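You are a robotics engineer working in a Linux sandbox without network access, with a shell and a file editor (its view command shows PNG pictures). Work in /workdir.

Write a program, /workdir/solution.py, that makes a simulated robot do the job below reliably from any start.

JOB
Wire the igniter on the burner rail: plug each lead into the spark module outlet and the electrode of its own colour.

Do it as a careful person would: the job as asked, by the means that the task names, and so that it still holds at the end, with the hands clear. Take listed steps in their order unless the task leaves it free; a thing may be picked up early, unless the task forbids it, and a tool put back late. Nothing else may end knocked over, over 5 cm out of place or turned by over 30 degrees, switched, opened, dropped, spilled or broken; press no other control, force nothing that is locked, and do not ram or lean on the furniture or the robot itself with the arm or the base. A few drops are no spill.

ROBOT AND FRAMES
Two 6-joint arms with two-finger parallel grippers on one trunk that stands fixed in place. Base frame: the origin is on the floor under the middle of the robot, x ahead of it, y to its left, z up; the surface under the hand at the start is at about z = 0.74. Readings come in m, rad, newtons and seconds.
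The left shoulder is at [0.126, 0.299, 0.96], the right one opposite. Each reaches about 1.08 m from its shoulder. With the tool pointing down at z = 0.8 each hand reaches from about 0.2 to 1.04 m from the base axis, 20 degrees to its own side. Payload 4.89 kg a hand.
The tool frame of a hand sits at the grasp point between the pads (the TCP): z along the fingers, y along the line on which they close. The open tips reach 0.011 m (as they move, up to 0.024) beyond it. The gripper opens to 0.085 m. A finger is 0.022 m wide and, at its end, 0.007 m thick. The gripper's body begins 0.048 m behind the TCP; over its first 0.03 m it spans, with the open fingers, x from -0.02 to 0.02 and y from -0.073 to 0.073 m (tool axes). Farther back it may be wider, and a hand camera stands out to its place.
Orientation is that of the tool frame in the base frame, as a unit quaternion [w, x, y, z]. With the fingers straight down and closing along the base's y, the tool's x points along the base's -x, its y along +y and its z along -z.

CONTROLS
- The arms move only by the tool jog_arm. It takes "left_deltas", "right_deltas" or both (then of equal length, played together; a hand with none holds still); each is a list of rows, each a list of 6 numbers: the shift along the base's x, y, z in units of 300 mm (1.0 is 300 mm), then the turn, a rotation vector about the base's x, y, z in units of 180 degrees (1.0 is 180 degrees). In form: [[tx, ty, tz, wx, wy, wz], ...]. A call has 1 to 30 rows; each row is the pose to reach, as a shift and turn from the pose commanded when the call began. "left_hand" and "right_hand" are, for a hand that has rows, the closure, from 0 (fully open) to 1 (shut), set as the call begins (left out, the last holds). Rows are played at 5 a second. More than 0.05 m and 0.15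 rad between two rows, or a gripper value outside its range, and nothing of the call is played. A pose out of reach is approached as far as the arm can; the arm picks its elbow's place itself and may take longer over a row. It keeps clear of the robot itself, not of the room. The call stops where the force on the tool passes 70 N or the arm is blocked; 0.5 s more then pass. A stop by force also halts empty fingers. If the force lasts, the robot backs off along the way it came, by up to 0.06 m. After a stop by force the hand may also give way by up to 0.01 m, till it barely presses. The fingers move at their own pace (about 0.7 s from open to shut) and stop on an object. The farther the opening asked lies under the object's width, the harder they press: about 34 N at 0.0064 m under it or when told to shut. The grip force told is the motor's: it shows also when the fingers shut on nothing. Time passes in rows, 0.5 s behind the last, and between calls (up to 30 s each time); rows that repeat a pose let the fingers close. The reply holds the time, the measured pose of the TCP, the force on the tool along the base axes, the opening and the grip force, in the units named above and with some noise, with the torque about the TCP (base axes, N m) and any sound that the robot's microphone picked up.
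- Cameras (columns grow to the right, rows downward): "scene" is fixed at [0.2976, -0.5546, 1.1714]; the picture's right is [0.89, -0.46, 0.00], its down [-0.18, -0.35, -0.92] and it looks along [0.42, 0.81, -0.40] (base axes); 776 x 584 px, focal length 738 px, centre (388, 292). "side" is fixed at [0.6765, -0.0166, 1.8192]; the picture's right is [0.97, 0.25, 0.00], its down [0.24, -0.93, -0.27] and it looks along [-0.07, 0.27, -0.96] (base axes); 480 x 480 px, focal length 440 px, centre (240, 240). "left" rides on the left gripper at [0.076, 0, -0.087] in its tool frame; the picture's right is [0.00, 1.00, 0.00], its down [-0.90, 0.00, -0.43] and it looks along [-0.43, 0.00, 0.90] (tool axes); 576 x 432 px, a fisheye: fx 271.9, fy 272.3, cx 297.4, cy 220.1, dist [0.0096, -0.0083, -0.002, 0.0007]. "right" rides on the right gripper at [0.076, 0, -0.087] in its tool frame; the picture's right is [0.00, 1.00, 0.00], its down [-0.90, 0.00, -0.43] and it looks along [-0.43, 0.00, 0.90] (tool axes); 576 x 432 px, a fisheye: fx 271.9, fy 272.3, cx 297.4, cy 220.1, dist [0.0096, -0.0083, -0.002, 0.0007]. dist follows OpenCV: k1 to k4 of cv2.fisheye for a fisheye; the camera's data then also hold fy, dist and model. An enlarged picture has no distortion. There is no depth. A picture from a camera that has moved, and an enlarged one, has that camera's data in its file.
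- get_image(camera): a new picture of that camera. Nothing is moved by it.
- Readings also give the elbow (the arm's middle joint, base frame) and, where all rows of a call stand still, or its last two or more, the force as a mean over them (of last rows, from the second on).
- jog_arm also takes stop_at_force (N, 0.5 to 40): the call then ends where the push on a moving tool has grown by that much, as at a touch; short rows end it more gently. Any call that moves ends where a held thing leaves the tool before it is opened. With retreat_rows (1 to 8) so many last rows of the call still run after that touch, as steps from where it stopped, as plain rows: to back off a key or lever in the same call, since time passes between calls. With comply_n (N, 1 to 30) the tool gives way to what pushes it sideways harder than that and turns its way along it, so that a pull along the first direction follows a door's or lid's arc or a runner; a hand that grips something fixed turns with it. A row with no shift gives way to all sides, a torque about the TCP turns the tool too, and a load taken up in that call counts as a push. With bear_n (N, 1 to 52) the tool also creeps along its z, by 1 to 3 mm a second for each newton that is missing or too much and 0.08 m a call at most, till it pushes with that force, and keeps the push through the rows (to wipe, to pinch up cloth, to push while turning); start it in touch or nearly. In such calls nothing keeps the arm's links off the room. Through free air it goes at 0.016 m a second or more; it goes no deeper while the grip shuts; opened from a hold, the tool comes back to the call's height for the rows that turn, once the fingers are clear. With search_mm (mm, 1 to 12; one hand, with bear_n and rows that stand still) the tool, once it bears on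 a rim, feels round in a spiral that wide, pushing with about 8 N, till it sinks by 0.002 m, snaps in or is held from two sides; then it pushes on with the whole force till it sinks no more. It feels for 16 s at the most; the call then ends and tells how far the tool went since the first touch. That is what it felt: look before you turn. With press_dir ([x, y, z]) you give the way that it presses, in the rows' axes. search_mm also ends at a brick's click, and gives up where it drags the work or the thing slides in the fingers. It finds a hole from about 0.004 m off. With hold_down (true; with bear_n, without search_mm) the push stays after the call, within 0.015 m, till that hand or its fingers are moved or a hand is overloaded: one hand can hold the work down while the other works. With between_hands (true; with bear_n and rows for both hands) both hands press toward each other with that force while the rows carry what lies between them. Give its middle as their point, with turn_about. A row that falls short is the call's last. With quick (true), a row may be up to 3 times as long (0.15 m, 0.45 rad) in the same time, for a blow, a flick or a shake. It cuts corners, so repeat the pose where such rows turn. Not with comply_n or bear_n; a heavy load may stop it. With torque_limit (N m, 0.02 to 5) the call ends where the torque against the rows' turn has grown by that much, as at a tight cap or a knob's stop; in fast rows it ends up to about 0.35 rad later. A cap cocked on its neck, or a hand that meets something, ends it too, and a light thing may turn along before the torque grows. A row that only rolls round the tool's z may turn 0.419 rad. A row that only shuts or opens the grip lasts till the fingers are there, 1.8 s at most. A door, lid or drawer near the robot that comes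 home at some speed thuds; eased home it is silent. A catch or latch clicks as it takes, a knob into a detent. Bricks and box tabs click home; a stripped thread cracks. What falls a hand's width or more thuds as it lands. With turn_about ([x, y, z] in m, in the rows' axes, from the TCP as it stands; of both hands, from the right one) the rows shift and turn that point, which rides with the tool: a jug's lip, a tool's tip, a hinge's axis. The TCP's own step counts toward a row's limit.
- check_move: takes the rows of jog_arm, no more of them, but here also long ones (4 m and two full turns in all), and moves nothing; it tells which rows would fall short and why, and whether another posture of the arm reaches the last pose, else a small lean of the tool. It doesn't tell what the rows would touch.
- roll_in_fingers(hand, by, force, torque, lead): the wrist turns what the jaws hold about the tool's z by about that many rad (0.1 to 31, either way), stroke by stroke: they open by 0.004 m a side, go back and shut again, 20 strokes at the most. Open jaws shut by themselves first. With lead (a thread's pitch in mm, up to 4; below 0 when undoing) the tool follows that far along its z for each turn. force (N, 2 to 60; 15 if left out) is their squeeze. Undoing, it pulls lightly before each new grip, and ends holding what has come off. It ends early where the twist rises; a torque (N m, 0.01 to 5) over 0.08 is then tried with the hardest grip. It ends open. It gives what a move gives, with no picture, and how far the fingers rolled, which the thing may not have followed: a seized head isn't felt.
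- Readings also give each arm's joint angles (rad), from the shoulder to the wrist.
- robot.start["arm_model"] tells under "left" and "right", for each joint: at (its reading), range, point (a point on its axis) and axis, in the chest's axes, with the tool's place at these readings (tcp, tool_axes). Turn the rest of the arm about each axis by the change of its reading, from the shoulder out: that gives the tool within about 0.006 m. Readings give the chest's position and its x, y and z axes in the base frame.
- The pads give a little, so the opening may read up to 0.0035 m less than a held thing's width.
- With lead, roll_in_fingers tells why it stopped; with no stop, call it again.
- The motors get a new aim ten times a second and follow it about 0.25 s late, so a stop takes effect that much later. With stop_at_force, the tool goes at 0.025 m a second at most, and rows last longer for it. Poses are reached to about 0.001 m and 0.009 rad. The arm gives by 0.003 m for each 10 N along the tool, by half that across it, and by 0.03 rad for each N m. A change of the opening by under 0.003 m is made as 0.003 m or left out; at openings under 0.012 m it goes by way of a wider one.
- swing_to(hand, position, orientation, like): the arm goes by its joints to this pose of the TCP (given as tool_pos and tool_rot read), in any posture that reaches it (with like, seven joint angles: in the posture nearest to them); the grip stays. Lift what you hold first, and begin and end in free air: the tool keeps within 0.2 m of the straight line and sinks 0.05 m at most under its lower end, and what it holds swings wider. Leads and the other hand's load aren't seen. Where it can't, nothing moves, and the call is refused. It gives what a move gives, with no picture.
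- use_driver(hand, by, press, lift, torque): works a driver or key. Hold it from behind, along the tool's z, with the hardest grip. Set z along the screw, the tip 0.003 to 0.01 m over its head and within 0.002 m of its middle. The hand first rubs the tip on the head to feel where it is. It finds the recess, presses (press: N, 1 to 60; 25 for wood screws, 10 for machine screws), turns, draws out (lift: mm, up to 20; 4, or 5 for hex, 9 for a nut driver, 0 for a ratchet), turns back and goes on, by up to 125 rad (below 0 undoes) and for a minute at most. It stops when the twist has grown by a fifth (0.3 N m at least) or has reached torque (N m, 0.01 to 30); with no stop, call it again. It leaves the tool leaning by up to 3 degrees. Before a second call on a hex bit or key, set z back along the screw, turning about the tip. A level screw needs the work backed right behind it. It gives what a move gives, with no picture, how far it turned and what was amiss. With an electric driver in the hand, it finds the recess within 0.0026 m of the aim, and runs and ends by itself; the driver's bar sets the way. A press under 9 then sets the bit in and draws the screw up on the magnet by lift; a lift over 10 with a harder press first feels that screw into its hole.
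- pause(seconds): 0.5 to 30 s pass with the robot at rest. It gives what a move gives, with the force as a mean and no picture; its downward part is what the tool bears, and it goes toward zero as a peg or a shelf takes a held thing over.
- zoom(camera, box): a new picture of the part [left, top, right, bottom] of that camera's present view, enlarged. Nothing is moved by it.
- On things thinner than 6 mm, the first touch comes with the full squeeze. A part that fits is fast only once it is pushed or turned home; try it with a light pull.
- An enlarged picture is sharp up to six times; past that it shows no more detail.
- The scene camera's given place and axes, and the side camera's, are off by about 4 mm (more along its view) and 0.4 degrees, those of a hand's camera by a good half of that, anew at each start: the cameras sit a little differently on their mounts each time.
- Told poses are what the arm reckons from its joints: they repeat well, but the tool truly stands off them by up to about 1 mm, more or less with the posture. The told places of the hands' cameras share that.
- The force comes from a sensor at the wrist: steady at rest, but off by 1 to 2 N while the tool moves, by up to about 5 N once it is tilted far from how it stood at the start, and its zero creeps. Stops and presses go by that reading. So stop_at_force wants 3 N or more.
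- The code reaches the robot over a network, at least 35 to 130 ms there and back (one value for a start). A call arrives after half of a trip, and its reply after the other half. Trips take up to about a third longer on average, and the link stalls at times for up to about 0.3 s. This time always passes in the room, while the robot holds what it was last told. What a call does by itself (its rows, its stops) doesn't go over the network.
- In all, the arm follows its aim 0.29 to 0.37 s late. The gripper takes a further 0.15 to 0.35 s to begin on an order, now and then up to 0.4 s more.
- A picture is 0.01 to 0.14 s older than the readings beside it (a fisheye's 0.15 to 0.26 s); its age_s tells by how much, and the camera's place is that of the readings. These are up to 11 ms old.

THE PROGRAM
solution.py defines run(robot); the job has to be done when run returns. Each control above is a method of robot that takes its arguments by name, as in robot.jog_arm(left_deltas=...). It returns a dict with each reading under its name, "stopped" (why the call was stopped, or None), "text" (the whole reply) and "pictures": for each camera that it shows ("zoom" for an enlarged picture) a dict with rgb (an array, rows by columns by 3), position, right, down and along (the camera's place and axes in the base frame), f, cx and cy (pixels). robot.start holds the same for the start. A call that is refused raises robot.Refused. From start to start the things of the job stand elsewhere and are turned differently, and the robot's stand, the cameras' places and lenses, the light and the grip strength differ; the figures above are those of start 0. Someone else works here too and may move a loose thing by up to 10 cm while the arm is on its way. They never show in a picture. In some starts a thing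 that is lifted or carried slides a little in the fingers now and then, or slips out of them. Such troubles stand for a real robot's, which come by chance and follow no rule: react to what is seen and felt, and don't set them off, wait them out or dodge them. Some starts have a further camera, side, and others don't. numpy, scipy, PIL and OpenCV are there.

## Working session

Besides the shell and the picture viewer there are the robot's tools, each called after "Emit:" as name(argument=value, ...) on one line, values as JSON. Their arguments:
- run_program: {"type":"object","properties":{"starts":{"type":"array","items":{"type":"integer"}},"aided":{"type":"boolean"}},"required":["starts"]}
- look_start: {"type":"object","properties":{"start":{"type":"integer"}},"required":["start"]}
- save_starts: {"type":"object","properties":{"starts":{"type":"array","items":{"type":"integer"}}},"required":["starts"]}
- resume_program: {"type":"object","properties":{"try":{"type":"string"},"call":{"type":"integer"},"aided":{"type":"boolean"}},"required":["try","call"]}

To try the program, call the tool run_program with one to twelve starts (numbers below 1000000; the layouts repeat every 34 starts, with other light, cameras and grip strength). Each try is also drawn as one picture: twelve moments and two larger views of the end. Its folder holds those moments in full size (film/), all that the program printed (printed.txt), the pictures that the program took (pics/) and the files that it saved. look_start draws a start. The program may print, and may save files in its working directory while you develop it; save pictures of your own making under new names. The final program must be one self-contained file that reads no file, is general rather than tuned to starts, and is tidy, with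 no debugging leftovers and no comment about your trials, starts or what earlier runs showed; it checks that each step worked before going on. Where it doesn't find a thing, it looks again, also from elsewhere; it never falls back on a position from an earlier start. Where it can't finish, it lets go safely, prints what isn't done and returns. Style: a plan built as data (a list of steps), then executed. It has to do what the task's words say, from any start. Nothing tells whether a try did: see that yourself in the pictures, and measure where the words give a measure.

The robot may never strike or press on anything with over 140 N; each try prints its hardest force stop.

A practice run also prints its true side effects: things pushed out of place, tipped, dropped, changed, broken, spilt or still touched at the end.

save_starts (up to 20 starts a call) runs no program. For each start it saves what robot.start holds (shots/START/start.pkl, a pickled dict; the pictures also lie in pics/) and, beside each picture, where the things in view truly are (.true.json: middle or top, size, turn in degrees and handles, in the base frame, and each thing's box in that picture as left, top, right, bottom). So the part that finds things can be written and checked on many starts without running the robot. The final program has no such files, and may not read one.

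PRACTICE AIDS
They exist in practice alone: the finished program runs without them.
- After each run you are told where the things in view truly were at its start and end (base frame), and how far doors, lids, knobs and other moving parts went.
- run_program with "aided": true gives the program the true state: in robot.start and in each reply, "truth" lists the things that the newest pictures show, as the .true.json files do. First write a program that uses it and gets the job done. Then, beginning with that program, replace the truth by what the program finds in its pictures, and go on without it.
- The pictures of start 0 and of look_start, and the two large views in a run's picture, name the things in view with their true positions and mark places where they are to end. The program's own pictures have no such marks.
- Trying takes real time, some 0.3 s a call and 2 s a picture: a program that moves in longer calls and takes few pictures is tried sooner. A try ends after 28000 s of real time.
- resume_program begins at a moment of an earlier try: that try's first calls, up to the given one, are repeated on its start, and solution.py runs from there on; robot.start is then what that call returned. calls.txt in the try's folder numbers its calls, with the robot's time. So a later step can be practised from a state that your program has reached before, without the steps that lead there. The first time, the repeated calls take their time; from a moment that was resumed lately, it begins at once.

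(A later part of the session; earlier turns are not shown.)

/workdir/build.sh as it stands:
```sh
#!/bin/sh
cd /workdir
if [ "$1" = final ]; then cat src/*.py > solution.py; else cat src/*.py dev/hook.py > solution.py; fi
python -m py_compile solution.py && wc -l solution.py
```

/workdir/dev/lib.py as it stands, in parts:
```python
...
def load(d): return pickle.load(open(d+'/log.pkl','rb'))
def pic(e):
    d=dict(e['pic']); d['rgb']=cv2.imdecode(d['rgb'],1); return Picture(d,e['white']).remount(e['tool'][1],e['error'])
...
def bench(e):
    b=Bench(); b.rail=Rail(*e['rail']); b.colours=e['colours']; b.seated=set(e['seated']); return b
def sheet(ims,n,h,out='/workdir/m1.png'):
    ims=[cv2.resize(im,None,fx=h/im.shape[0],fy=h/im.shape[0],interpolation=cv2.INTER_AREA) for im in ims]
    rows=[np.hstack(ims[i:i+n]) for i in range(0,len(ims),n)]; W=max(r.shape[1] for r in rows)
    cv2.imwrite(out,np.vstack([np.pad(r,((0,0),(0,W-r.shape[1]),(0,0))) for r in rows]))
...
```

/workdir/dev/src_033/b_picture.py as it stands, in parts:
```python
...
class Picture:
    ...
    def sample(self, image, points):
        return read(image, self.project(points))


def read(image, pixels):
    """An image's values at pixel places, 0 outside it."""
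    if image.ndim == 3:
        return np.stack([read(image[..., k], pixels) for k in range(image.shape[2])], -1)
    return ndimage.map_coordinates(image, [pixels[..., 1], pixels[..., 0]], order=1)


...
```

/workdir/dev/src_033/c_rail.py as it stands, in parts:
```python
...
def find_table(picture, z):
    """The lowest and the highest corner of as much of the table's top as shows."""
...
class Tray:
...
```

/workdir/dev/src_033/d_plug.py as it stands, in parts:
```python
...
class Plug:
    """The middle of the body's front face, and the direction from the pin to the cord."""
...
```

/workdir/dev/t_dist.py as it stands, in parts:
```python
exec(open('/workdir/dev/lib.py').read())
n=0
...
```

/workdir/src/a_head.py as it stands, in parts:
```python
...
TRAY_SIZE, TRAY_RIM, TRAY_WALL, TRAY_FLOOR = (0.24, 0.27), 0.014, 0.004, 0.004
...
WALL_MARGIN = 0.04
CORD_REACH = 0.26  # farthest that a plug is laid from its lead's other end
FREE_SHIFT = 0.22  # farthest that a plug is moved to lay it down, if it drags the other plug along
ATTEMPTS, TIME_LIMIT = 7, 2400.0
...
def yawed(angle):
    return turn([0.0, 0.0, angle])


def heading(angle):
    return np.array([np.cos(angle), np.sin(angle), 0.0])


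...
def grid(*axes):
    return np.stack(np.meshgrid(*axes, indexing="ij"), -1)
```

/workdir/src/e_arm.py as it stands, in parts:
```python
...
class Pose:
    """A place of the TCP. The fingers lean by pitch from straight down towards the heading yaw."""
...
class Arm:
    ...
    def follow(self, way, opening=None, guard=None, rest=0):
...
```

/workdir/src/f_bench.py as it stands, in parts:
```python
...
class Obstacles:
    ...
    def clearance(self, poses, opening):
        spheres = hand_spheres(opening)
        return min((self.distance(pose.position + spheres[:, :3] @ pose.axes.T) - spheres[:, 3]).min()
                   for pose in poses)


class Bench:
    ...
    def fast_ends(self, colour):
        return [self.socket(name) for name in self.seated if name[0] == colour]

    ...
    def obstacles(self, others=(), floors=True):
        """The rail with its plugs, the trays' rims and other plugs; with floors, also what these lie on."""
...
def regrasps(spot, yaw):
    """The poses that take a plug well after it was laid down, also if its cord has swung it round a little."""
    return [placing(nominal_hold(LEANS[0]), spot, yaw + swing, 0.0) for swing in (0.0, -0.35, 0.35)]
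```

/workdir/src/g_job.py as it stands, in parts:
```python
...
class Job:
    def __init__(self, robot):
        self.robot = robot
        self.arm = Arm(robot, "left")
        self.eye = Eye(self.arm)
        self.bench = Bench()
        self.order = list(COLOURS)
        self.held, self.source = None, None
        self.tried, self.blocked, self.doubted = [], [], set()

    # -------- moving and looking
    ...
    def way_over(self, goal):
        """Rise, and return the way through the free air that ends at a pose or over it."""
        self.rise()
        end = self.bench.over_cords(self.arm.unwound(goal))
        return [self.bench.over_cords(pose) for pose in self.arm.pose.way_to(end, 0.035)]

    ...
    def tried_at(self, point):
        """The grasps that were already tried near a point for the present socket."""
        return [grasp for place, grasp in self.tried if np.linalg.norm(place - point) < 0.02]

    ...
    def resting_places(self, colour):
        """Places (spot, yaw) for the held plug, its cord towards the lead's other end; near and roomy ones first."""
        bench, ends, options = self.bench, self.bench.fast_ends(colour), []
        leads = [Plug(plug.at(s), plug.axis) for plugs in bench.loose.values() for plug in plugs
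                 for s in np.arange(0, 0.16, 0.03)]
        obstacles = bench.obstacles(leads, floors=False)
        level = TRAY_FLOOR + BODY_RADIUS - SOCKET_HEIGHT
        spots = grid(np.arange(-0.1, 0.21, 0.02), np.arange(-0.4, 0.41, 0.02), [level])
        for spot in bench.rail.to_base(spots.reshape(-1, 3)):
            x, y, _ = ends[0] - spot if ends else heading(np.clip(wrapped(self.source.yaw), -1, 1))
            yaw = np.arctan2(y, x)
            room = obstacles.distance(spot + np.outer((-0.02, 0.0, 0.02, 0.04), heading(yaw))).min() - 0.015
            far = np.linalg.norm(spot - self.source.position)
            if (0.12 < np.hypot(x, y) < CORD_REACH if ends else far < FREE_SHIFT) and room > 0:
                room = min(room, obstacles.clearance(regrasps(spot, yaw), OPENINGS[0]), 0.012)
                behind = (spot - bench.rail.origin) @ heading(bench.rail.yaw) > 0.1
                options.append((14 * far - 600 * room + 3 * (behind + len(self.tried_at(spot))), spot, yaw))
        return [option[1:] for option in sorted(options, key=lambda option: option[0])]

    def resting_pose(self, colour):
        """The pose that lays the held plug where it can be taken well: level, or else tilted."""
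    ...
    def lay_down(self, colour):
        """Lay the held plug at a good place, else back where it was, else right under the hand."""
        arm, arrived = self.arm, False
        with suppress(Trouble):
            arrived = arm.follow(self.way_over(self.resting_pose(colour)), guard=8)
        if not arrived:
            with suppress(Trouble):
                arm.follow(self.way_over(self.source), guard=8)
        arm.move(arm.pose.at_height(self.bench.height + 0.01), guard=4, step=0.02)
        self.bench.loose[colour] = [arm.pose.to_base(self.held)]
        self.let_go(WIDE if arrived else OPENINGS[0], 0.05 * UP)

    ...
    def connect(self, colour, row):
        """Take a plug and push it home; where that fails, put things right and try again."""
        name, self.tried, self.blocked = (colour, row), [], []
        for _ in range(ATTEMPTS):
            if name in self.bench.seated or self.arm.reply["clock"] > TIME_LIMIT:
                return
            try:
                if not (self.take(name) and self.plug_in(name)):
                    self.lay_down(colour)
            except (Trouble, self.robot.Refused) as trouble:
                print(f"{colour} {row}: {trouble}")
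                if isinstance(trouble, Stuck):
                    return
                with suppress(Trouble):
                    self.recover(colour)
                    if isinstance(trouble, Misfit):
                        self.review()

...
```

View /workdir/m1.png

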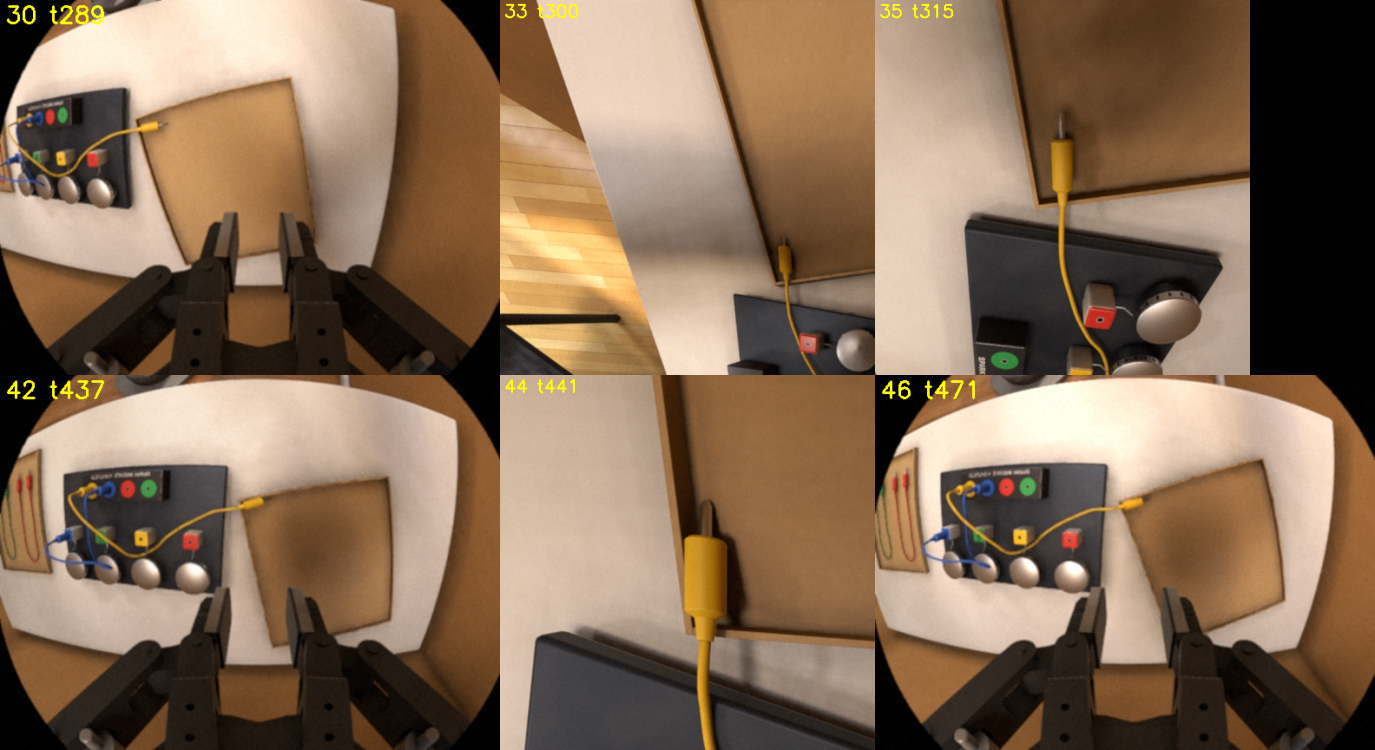

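```bash
cd /workdir && sed -n 92,147p src/c_rail.py; grep -h "END table" runs/041*/dbg.txt | cut -c1-130; grep -l "no room" runs/0[12]*/dbg.txt runs/03*/dbg.txt 2>/dev/null | wc -l; ls runs/0[12]*/dbg.txt | wc -l; cat dev/lib.py | head -30
```

```text
        return np.r_[misses(x).ravel() / 0.0005, x[4:7] / 0.003, x[7:] / 0.004]

    x = least_squares(errors, np.r_[rail.origin, rail.yaw, np.zeros(6)], loss="soft_l1", x_scale=0.001).x
    return Rail(x[:3], x[3]), x[4:], np.linalg.norm(misses(x), axis=1)


def shifted_rail(picture, rail, holes):
    """The rail's pose moved over the table so as to fit the holes of one picture."""
    seen = picture.at_height(list(holes.values()), rail.origin[2])

    def errors(x):
        moved = Rail(rail.origin + [x[0], x[1], 0], rail.yaw + x[2])
        return np.r_[(moved.sockets[list(holes)] - seen)[:, :2].ravel() / 0.0005, x[2] / 0.02]

    x = least_squares(errors, np.zeros(3), loss="soft_l1", x_scale=0.001).x
    return Rail(rail.origin + [x[0], x[1], 0], rail.yaw + x[2])


def find_table(picture, z):
    """The lowest and the highest corner of as much of the table's top as shows."""
    step = 0.004
    points = ground(z, step)
    rgb = picture.sample(picture.rgb, points)
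    top = rgb.max(2)
    grey = (top - rgb.min(2) < 0.2 * top) & (top > 0.5 * np.percentile(picture.rgb.max(2), 95))
    labels, _ = ndimage.label(ndimage.binary_opening(grey, np.ones((5, 5))))
    seen = points[(labels > 0) & (np.bincount(labels.ravel())[labels] * step ** 2 > 0.05)][:, :2]
    return np.percentile(seen, [0.2, 99.8], axis=0) if len(seen) else None


@dataclass
class Tray:
    middle: np.ndarray
    yaw: float
    size: np.ndarray


def find_trays(picture, z, table):
    """The trays that show whole and near: brown rectangles on the table."""
    step = 0.0015
    points = ground(z + TRAY_RIM, step)
    r, g, b = np.moveaxis(picture.sample(picture.rgb, points), -1, 0)
    brown = (r - b > 0.24 * (r + 12)) & np.all((points[..., :2] > table[0] + 0.006) & (points[..., :2] < table[1]), -1)
    brown = cv2.morphologyEx(brown.astype(np.uint8), cv2.MORPH_CLOSE, np.ones((3, 3), np.uint8))
    brown = cv2.morphologyEx(ndimage.binary_fill_holes(brown).astype(np.uint8), cv2.MORPH_OPEN,
                             cv2.getStructuringElement(cv2.MORPH_ELLIPSE, (13, 13)))
    trays = []
    for outline in cv2.findContours(brown, cv2.RETR_EXTERNAL, cv2.CHAIN_APPROX_NONE)[0]:
        edge = points[outline[:, 0, 1], outline[:, 0, 0], :2].astype(np.float32)
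        middle, size, angle = cv2.minAreaRect(edge)
        if np.abs(np.sort(size) - TRAY_SIZE).max() < 0.02 and np.linalg.norm(middle - picture.position[:2]) < 0.25:
            size = np.array(TRAY_SIZE if size[0] < size[1] else TRAY_SIZE[::-1])
            trays.append(Tray(np.r_[middle, z], np.radians(angle), size))
    return trays


 833.9 END table [[0.316, -0.312], [1.02, 0.888]] trays [([0.7369, 0.6228, 0.7402], 6), ([0.7136, -0.0526, 0.7402], 13)] order ['b
 581.3 END table [[0.404, -0.312], [1.02, 0.888]] trays [([0.7932, 0.6177, 0.7402], 90), ([0.7396, -0.0315, 0.7402], 80)] order ['
2002.5 END table [[0.336, -0.228], [1.024, 0.988]] trays [([0.7811, 0.7192, 0.7404], 79), ([0.7043, 0.0479, 0.7404], 82)] order ['
 760.2 END table [[0.34, -0.22], [1.024, 0.992]] trays [([0.702, 0.7033, 0.7402], 82), ([0.7348, 0.074, 0.7402], 90)] order ['blue
 805.6 END table [[0.34, -0.22], [1.024, 0.988]] trays [([0.711, 0.739, 0.7406], 88), ([0.8109, 0.0544, 0.7406], 19)] order ['blue
1201.1 END table [[0.384, -0.268], [1.028, 0.944]] trays [([0.799, -0.0054, 0.7403], 21), ([0.6971, 0.6889, 0.7403], 14)] order ['
 918.2 END table [[0.316, -0.312], [1.024, 0.896]] trays [([0.8188, 0.6198, 0.7402], 12), ([0.6822, -0.0635, 0.7402], 88)] order [
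 913.6 END table [[0.38, -0.28], [1.02, 0.94]] trays [([0.7451, 0.6884, 0.7401], 72), ([0.7358, -0.0008, 0.7401], 77)] order ['blu
 579.7 END table [[0.384, -0.324], [1.02, 0.888]] trays [([0.6896, 0.6386, 0.7402], 5), ([0.7147, -0.0592, 0.7402], 79)] order ['b
 724.9 END table [[0.3484, -0.212], [1.024, 1.0]] trays [([0.7069, 0.7288, 0.7408], 76), ([0.7661, 0.076, 0.7408], 81)] order ['bl
1344.3 END table [[0.3579, -0.208], [1.024, 0.988]] trays [([0.7248, 0.7306, 0.7406], 20), ([0.6864, 0.0544, 0.7406], 14)] order [
 763.6 END table [[0.344, -0.3707], [1.028, 0.892]] trays [([0.7742, 0.6272, 0.7405], 80), ([0.668, -0.055, 0.7405], 90)] order ['
4
48
import sys,glob,pickle,time,re
exec(''.join(open(f).read() for f in sorted(glob.glob('/workdir/src/*.py'))))
def load(d): return pickle.load(open(d+'/log.pkl','rb'))
def pic(e):
    d=dict(e['pic']); d['rgb']=cv2.imdecode(d['rgb'],1); return Picture(d,e['white']).remount(e['tool'][1],e['error'])
def raw(e): return cv2.imdecode(e['pic']['rgb'],1)[:,:,::-1].copy()
def bench(e):
    b=Bench(); b.rail=Rail(*e['rail']); b.colours=e['colours']; b.seated=set(e['seated']); return b
def sheet(ims,n,h,out='/workdir/m1.png'):
    ims=[cv2.resize(im,None,fx=h/im.shape[0],fy=h/im.shape[0],interpolation=cv2.INTER_AREA) for im in ims]
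    rows=[np.hstack(ims[i:i+n]) for i in range(0,len(ims),n)]; W=max(r.shape[1] for r in rows)
    cv2.imwrite(out,np.vstack([np.pad(r,((0,0),(0,W-r.shape[1]),(0,0))) for r in rows]))
def label(im,t): cv2.putText(im,t,(6,26),0,0.9,(0,255,255),2); return im
```

```bash
cd /workdir && cat > dev/t_edge.py <<'EOF'
exec(open('/workdir/dev/lib.py').read())
ims=[]
for d in sorted(glob.glob('runs/041_start*'))[:12]:
    e=load(d)[0]; p=pic(e)
    pts=grid(np.arange(1.1,0.25,-0.003),np.arange(1.05,-0.4,-0.003),[0.74])[:,:,0]
    im=np.clip(p.sample(p.rgb,pts),0,255).astype(np.uint8)[:,:,::-1].copy()
    for x in (0.4,0.5,0.6): r=int((1.1-x)/0.003); cv2.line(im,(0,r),(25,r),(0,0,255),1); cv2.putText(im,str(x),(26,r+4),0,0.4,(0,0,255),1)
    t=find_table(p,0.74); print(d[-3:],t[0,0].round(3),e['rail'],[ (q['centre']) for q in e['truth'] if 'rail' in q['name']])
    ims.append(im)
sheet(ims[:6],3,283)
EOF
python dev/t_edge.py
```

```text
323 0.508 None [[0.742, 0.3, 0.766]]
330 0.476 None [[0.728, 0.294, 0.766]]
331 0.456 None [[0.709, 0.384, 0.766]]
332 0.444 None [[0.693, 0.382, 0.766]]
333 0.512 None [[0.707, 0.405, 0.766]]
334 0.448 None [[0.692, 0.351, 0.766]]
335 0.5 None [[0.74, 0.298, 0.766]]
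336 0.452 None [[0.714, 0.338, 0.766]]
337 0.428 None [[0.682, 0.288, 0.766]]
338 0.508 None [[0.714, 0.4, 0.766]]
339 0.444 None [[0.693, 0.383, 0.766]]
340 0.474 None [[0.726, 0.288, 0.766]]
```

View /workdir/m1.png

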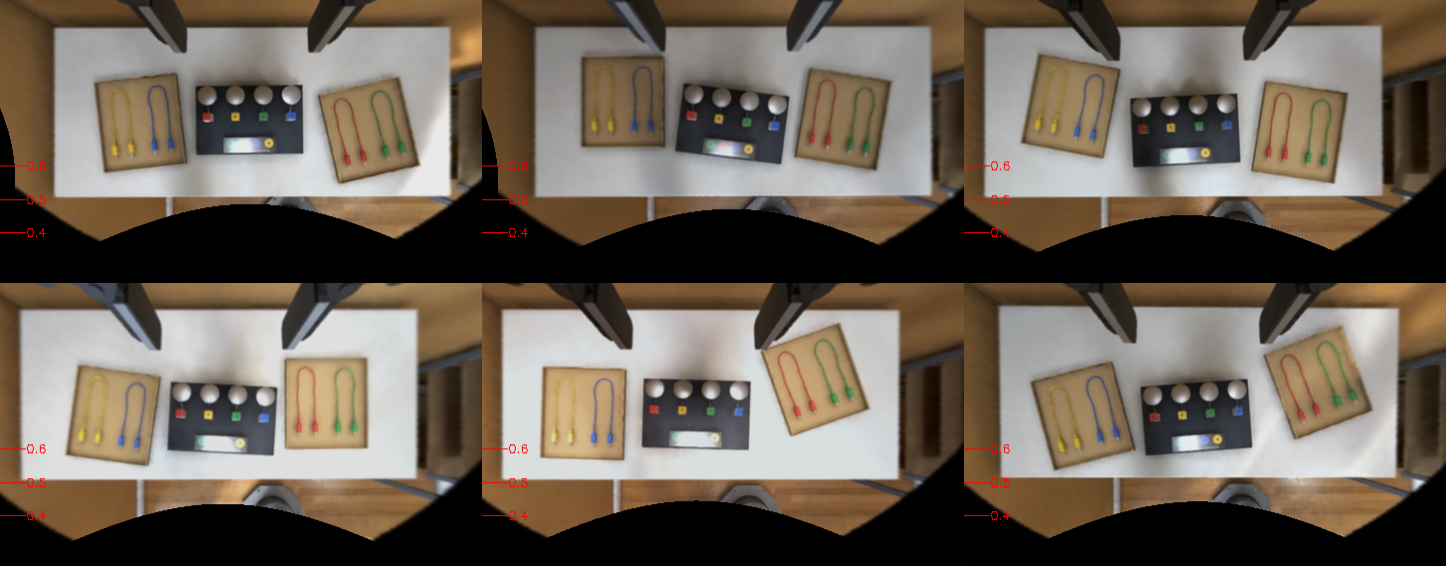

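```bash
cd /workdir && cat > dev/t_reach.py <<'EOF'
import glob,re,numpy as np,ast
out={}
for d in sorted(glob.glob('runs/0*_start*/dbg.txt')):
    T=open(d).read().split('\n')
    m=re.search(r'sockets (\{.*\})',T[-2]) if len(T)>2 else None
    if not m: continue
    S=ast.literal_eval(m[1]); cur=None; seen=set(); hard={}
    for l in T:
        m=re.search(r'> connect \[(\w+), (\w+)',l)
        if m: cur=(m[1],m[2]); first=cur not in seen; seen.add(cur); rec=None
        if 'DEV DROP' in l: break
        m=re.search(r'choose_grasp \[Plug\(c=(\[.*?\]) yaw=(-?\d+) rise=(-?[\d.]+).* -> (.*)',l)
        if m and first and cur[1]=='electrode':
            first=False; c=np.array(eval(m[1])); rec=[np.linalg.norm((c-S[(cur[0],'outlet')])[:2]),float(m[3]),0,0,d[5:17]]; out.setdefault(cur[0],[]).append(rec)
        if cur and rec and '> lay_down' in l: rec[2]+=1
        if cur and rec and 'TROUBLE' in l and ('! take ' in l or '! plug_in' in l): rec[3]+=1
for c,v in out.items():
    a=np.array([r[:4] for r in v]); print(c,len(v),np.percentile(a[:,0],[0,10,50,90,100]).round(3),'lay',(a[:,2]>0).sum(),'trouble',(a[:,3]>0).sum())
    print('   ',[(r[4],round(r[0],2),r[2],r[3]) for r in v if r[2]+r[3]>1])
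EOF
python dev/t_reach.py
```

```text
blue 63 [0.118 0.234 0.255 0.283 0.309] lay 14 trouble 3
    [('009_start0/d', np.float64(0.12), 0, 5), ('009_start27/', np.float64(0.12), 0, 6), ('010_start2/d', np.float64(0.26), 0, 2)]
yellow 60 [0.175 0.242 0.274 0.295 0.324] lay 6 trouble 4
    [('011_start36/', np.float64(0.28), 0, 7), ('018_start199', np.float64(0.24), 1, 1), ('025_start199', np.float64(0.26), 0, 2), ('041_start335', np.float64(0.26), 2, 1)]
green 49 [0.119 0.243 0.271 0.286 0.348] lay 15 trouble 7
    [('009_start0/d', np.float64(0.12), 0, 6), ('010_start11/', np.float64(0.28), 4, 2), ('010_start2/d', np.float64(0.35), 1, 2), ('011_start45/', np.float64(0.28), 1, 2), ('033_start323', np.float64(0.21), 2, 1)]
red 54 [0.121 0.251 0.263 0.284 0.309] lay 7 trouble 3
    [('009_start0/d', np.float64(0.12), 0, 4), ('009_start2/d', np.float64(0.12), 0, 6)]
```

```bash
cd /workdir && python - <<'EOF'
def sub(path, old, new):
    s=open(path).read(); assert s.count(old)==1,(path,old,s.count(old)); open(path,'w').write(s.replace(old,new))
sub('src/a_head.py','''CORD_REACH = 0.26  # farthest that a plug is laid from its lead's other end
''','''EASY_REACH, CORD_REACH = 0.25, 0.3  # how far a plug is laid from its lead's other end: with ease, at most
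''')
sub('src/g_job.py','''        self.tried, self.blocked, self.doubted = [], [], set()
''','''        self.tried, self.blocked, self.doubted, self.reach = [], [], set(), CORD_REACH
''')
sub('src/g_job.py','''            yaw = np.arctan2(y, x)
            room = obstacles.distance''','''            yaw, span = np.arctan2(y, x), np.hypot(x, y) if ends else 0.0
            room = obstacles.distance''')
sub('src/g_job.py','''            if (0.12 < np.hypot(x, y) < CORD_REACH if ends else far < FREE_SHIFT) and room > 0:''',
'''            if (0.12 < span < self.reach if ends else far < FREE_SHIFT) and room > 0:''')
sub('src/g_job.py','''                options.append((14 * far - 600 * room + 3 * (behind + len(self.tried_at(spot))), spot, yaw))
''','''                cost = 14 * far - 600 * room + 60 * max(span - EASY_REACH, 0) + 3 * (behind + len(self.tried_at(spot)))
                options.append((cost, spot, yaw))
''')
sub('src/g_job.py','''            arrived = arm.follow(self.way_over(self.resting_pose(colour)), guard=8)
''','''            arrived = arm.follow(self.way_over(self.resting_pose(colour)), guard=8)
            self.reach -= 0.0 if arrived else 0.03
''')
sub('src/g_job.py','''        name, self.tried, self.blocked = (colour, row), [], []
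''','''        name, self.tried, self.blocked, self.reach = (colour, row), [], [], CORD_REACH
''')
EOF
cat > dev/t_rest3.py <<'EOF'
exec(open('/workdir/dev/lib.py').read())
import ast
for d in sorted(glob.glob('runs/018_start*')+glob.glob('runs/025_start*')+glob.glob('runs/033_start*')+glob.glob('runs/041_start*')):
    if not glob.glob(d+'/log.pkl'): continue
    T=open(d+'/dbg.txt').read().split('\n'); L=None
    m=re.search(r'trays (\[.*?\]) order',T[-2]); 
    if not m: continue
    trays=ast.literal_eval(m[1])
    for l in T:
        if 'DEV DROP' in l or float(l[:7] or 0)>700: break
        m=re.search(r'> pinch \[Plug\(c=(\[.*?\]) yaw=(-?\d+)',l)
        if m: src=(np.array(eval(m[1])),np.radians(float(m[2])))
        m=re.search(r'> lay_down \[(\w+)',l)
        if m:
            L=L or load(d); t=float(l[:7]); e=[e for e in L if e['t']<t][-1]; b=bench(e); col=m[1]
            b.trays=[Tray(np.array(c),np.radians(y),np.array(TRAY_SIZE if abs(y)<45 else TRAY_SIZE[::-1])) for c,y in trays]
            wired={n[0] for n in b.seated}|{col}; first={}
            for e2 in L:
                for q in e2['truth'] or []:
                    if q['name'].endswith('plug') and e2['t']<40: first[(q['name'],round(q['centre'][1],2))]=q
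            for q in first.values():
                c=q['name'].split()[0]
                if c not in wired: b.loose[c].append(Plug(np.array(q['centre'])-0.011*heading(np.radians(q['yaw']+90)),heading(np.radians(q['yaw']+90))))
            j=Job.__new__(Job); j.bench=b; j.source=Pose(src[0],src[1],0); j.tried=[]; o=[]
            loc=lambda p:np.round((p-b.rail.origin)@yawed(b.rail.yaw),2)[:2].tolist()
            for j.reach,EASY_REACH in ((0.26,1),(0.3,0.25)):
                P=j.resting_places(col)
                if P: s,y=P[0]; o.append('%s far %.2f room %.0f n=%d'%(loc(s),np.linalg.norm(s-src[0]),1000*b.obstacles(floors=False).clearance(regrasps(s,y),0.03),len(P)))
                else: o.append('none')
            if b.fast_ends(col): print(d[5:],int(t),col,loc(src[0]),' => '.join(o))
EOF
python dev/t_rest3.py
```

```text
018_start194 109 blue [-0.04, 0.18] [-0.1, 0.24] far 0.08 room -4 n=28 => [-0.02, 0.26] far 0.08 room 12 n=63
018_start194 296 yellow [-0.04, 0.18] [0.18, 0.0] far 0.29 room 4 n=25 => [0.2, 0.0] far 0.30 room 10 n=54
018_start194 623 green [-0.02, -0.21] [-0.02, 0.3] far 0.51 room 14 n=39 => [-0.02, 0.3] far 0.51 room 14 n=91
018_start198 115 blue [-0.04, 0.18] [-0.1, -0.22] far 0.41 room 12 n=29 => [-0.02, 0.26] far 0.08 room 13 n=65
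018_start198 283 yellow [-0.04, 0.18] [-0.1, -0.24] far 0.42 room 8 n=28 => [-0.1, -0.24] far 0.42 room 8 n=57
018_start198 623 green [-0.0, -0.19] [0.0, 0.3] far 0.49 room 18 n=38 => [-0.1, -0.22] far 0.10 room 8 n=90
018_start199 116 blue [-0.03, 0.19] [-0.1, 0.22] far 0.07 room 9 n=26 => [-0.1, 0.22] far 0.07 room 9 n=68
018_start199 280 yellow [-0.03, 0.17] [0.18, 0.0] far 0.27 room 4 n=25 => [-0.1, 0.22] far 0.08 room 9 n=64
018_start199 354 yellow [0.16, 0.01] [0.18, 0.0] far 0.02 room 4 n=25 => [0.2, 0.0] far 0.04 room 10 n=64
018_start199 687 green [-0.04, -0.14] [0.0, 0.3] far 0.44 room 15 n=42 => [0.0, 0.3] far 0.44 room 15 n=90
018_start202 112 blue [-0.07, 0.19] [-0.1, -0.24] far 0.43 room 14 n=28 => [-0.0, 0.26] far 0.10 room 15 n=70
018_start202 296 yellow [-0.04, 0.19] [-0.1, -0.26] far 0.45 room 13 n=30 => [-0.1, -0.26] far 0.45 room 13 n=59
018_start202 688 green [-0.01, -0.19] [-0.08, 0.28] far 0.48 room 17 n=44 => [-0.1, -0.24] far 0.10 room 12 n=101
018_start203 107 blue [-0.03, 0.19] [-0.1, 0.24] far 0.08 room 13 n=26 => [-0.1, 0.24] far 0.08 room 13 n=63
018_start203 271 yellow [-0.04, 0.18] [0.18, 0.0] far 0.28 room 4 n=22 => [-0.1, 0.22] far 0.08 room 12 n=60
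018_start203 607 green [-0.04, -0.2] [0.0, 0.3] far 0.50 room 13 n=40 => [0.0, 0.3] far 0.50 room 13 n=87
025_start202 112 blue [-0.08, 0.24] [-0.1, -0.24] far 0.48 room 14 n=28 => [0.0, 0.26] far 0.09 room 16 n=70
025_start30 116 blue [-0.02, 0.27] [-0.1, 0.22] far 0.10 room 12 n=25 => [-0.1, 0.22] far 0.10 room 12 n=57
033_start323 347 red [-0.1, -0.26] [-0.04, 0.26] far 0.53 room 17 n=30 => [-0.04, 0.26] far 0.53 room 17 n=77
033_start323 544 green [-0.05, -0.21] [-0.06, 0.3] far 0.51 room 12 n=44 => [-0.06, 0.3] far 0.51 room 12 n=90
033_start323 606 green [-0.08, -0.11] [-0.06, 0.3] far 0.41 room 12 n=44 => [-0.06, 0.3] far 0.41 room 12 n=90
041_start333 117 blue [-0.07, 0.23] [-0.08, -0.24] far 0.47 room 20 n=30 => [-0.06, 0.28] far 0.05 room 18 n=68
041_start335 119 blue [-0.03, 0.23] [-0.1, 0.24] far 0.07 room 16 n=27 => [-0.1, 0.24] far 0.07 room 16 n=69
041_start335 327 yellow [-0.03, 0.16] [0.18, 0.0] far 0.26 room 4 n=25 => [-0.1, 0.22] far 0.10 room 12 n=64
041_start335 401 yellow [-0.03, 0.14] [0.18, 0.0] far 0.25 room 4 n=25 => [-0.1, 0.22] far 0.11 room 12 n=64
041_start336 119 blue [-0.02, 0.27] [-0.1, 0.22] far 0.10 room 12 n=25 => [-0.1, 0.22] far 0.10 room 12 n=57
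041_start339 262 yellow [-0.04, 0.22] [0.18, 0.0] far 0.31 room 4 n=22 => [-0.1, 0.22] far 0.06 room 12 n=60
041_start340 393 red [-0.16, -0.22] [-0.1, 0.22] far 0.44 room 12 n=27 => [-0.1, -0.28] far 0.08 room 21 n=73
041_start340 593 green [-0.13, -0.22] [-0.1, 0.28] far 0.50 room 13 n=32 => [-0.1, 0.28] far 0.50 room 13 n=79
```

```bash
cd /workdir && sed -i "s/^_CAP=2000; _DEV=.*/_CAP=2000; _DEV={}/" dev/hook.py && ./build.sh && awk 'length>120' src/*.py
```

```text
1441 solution.py
```

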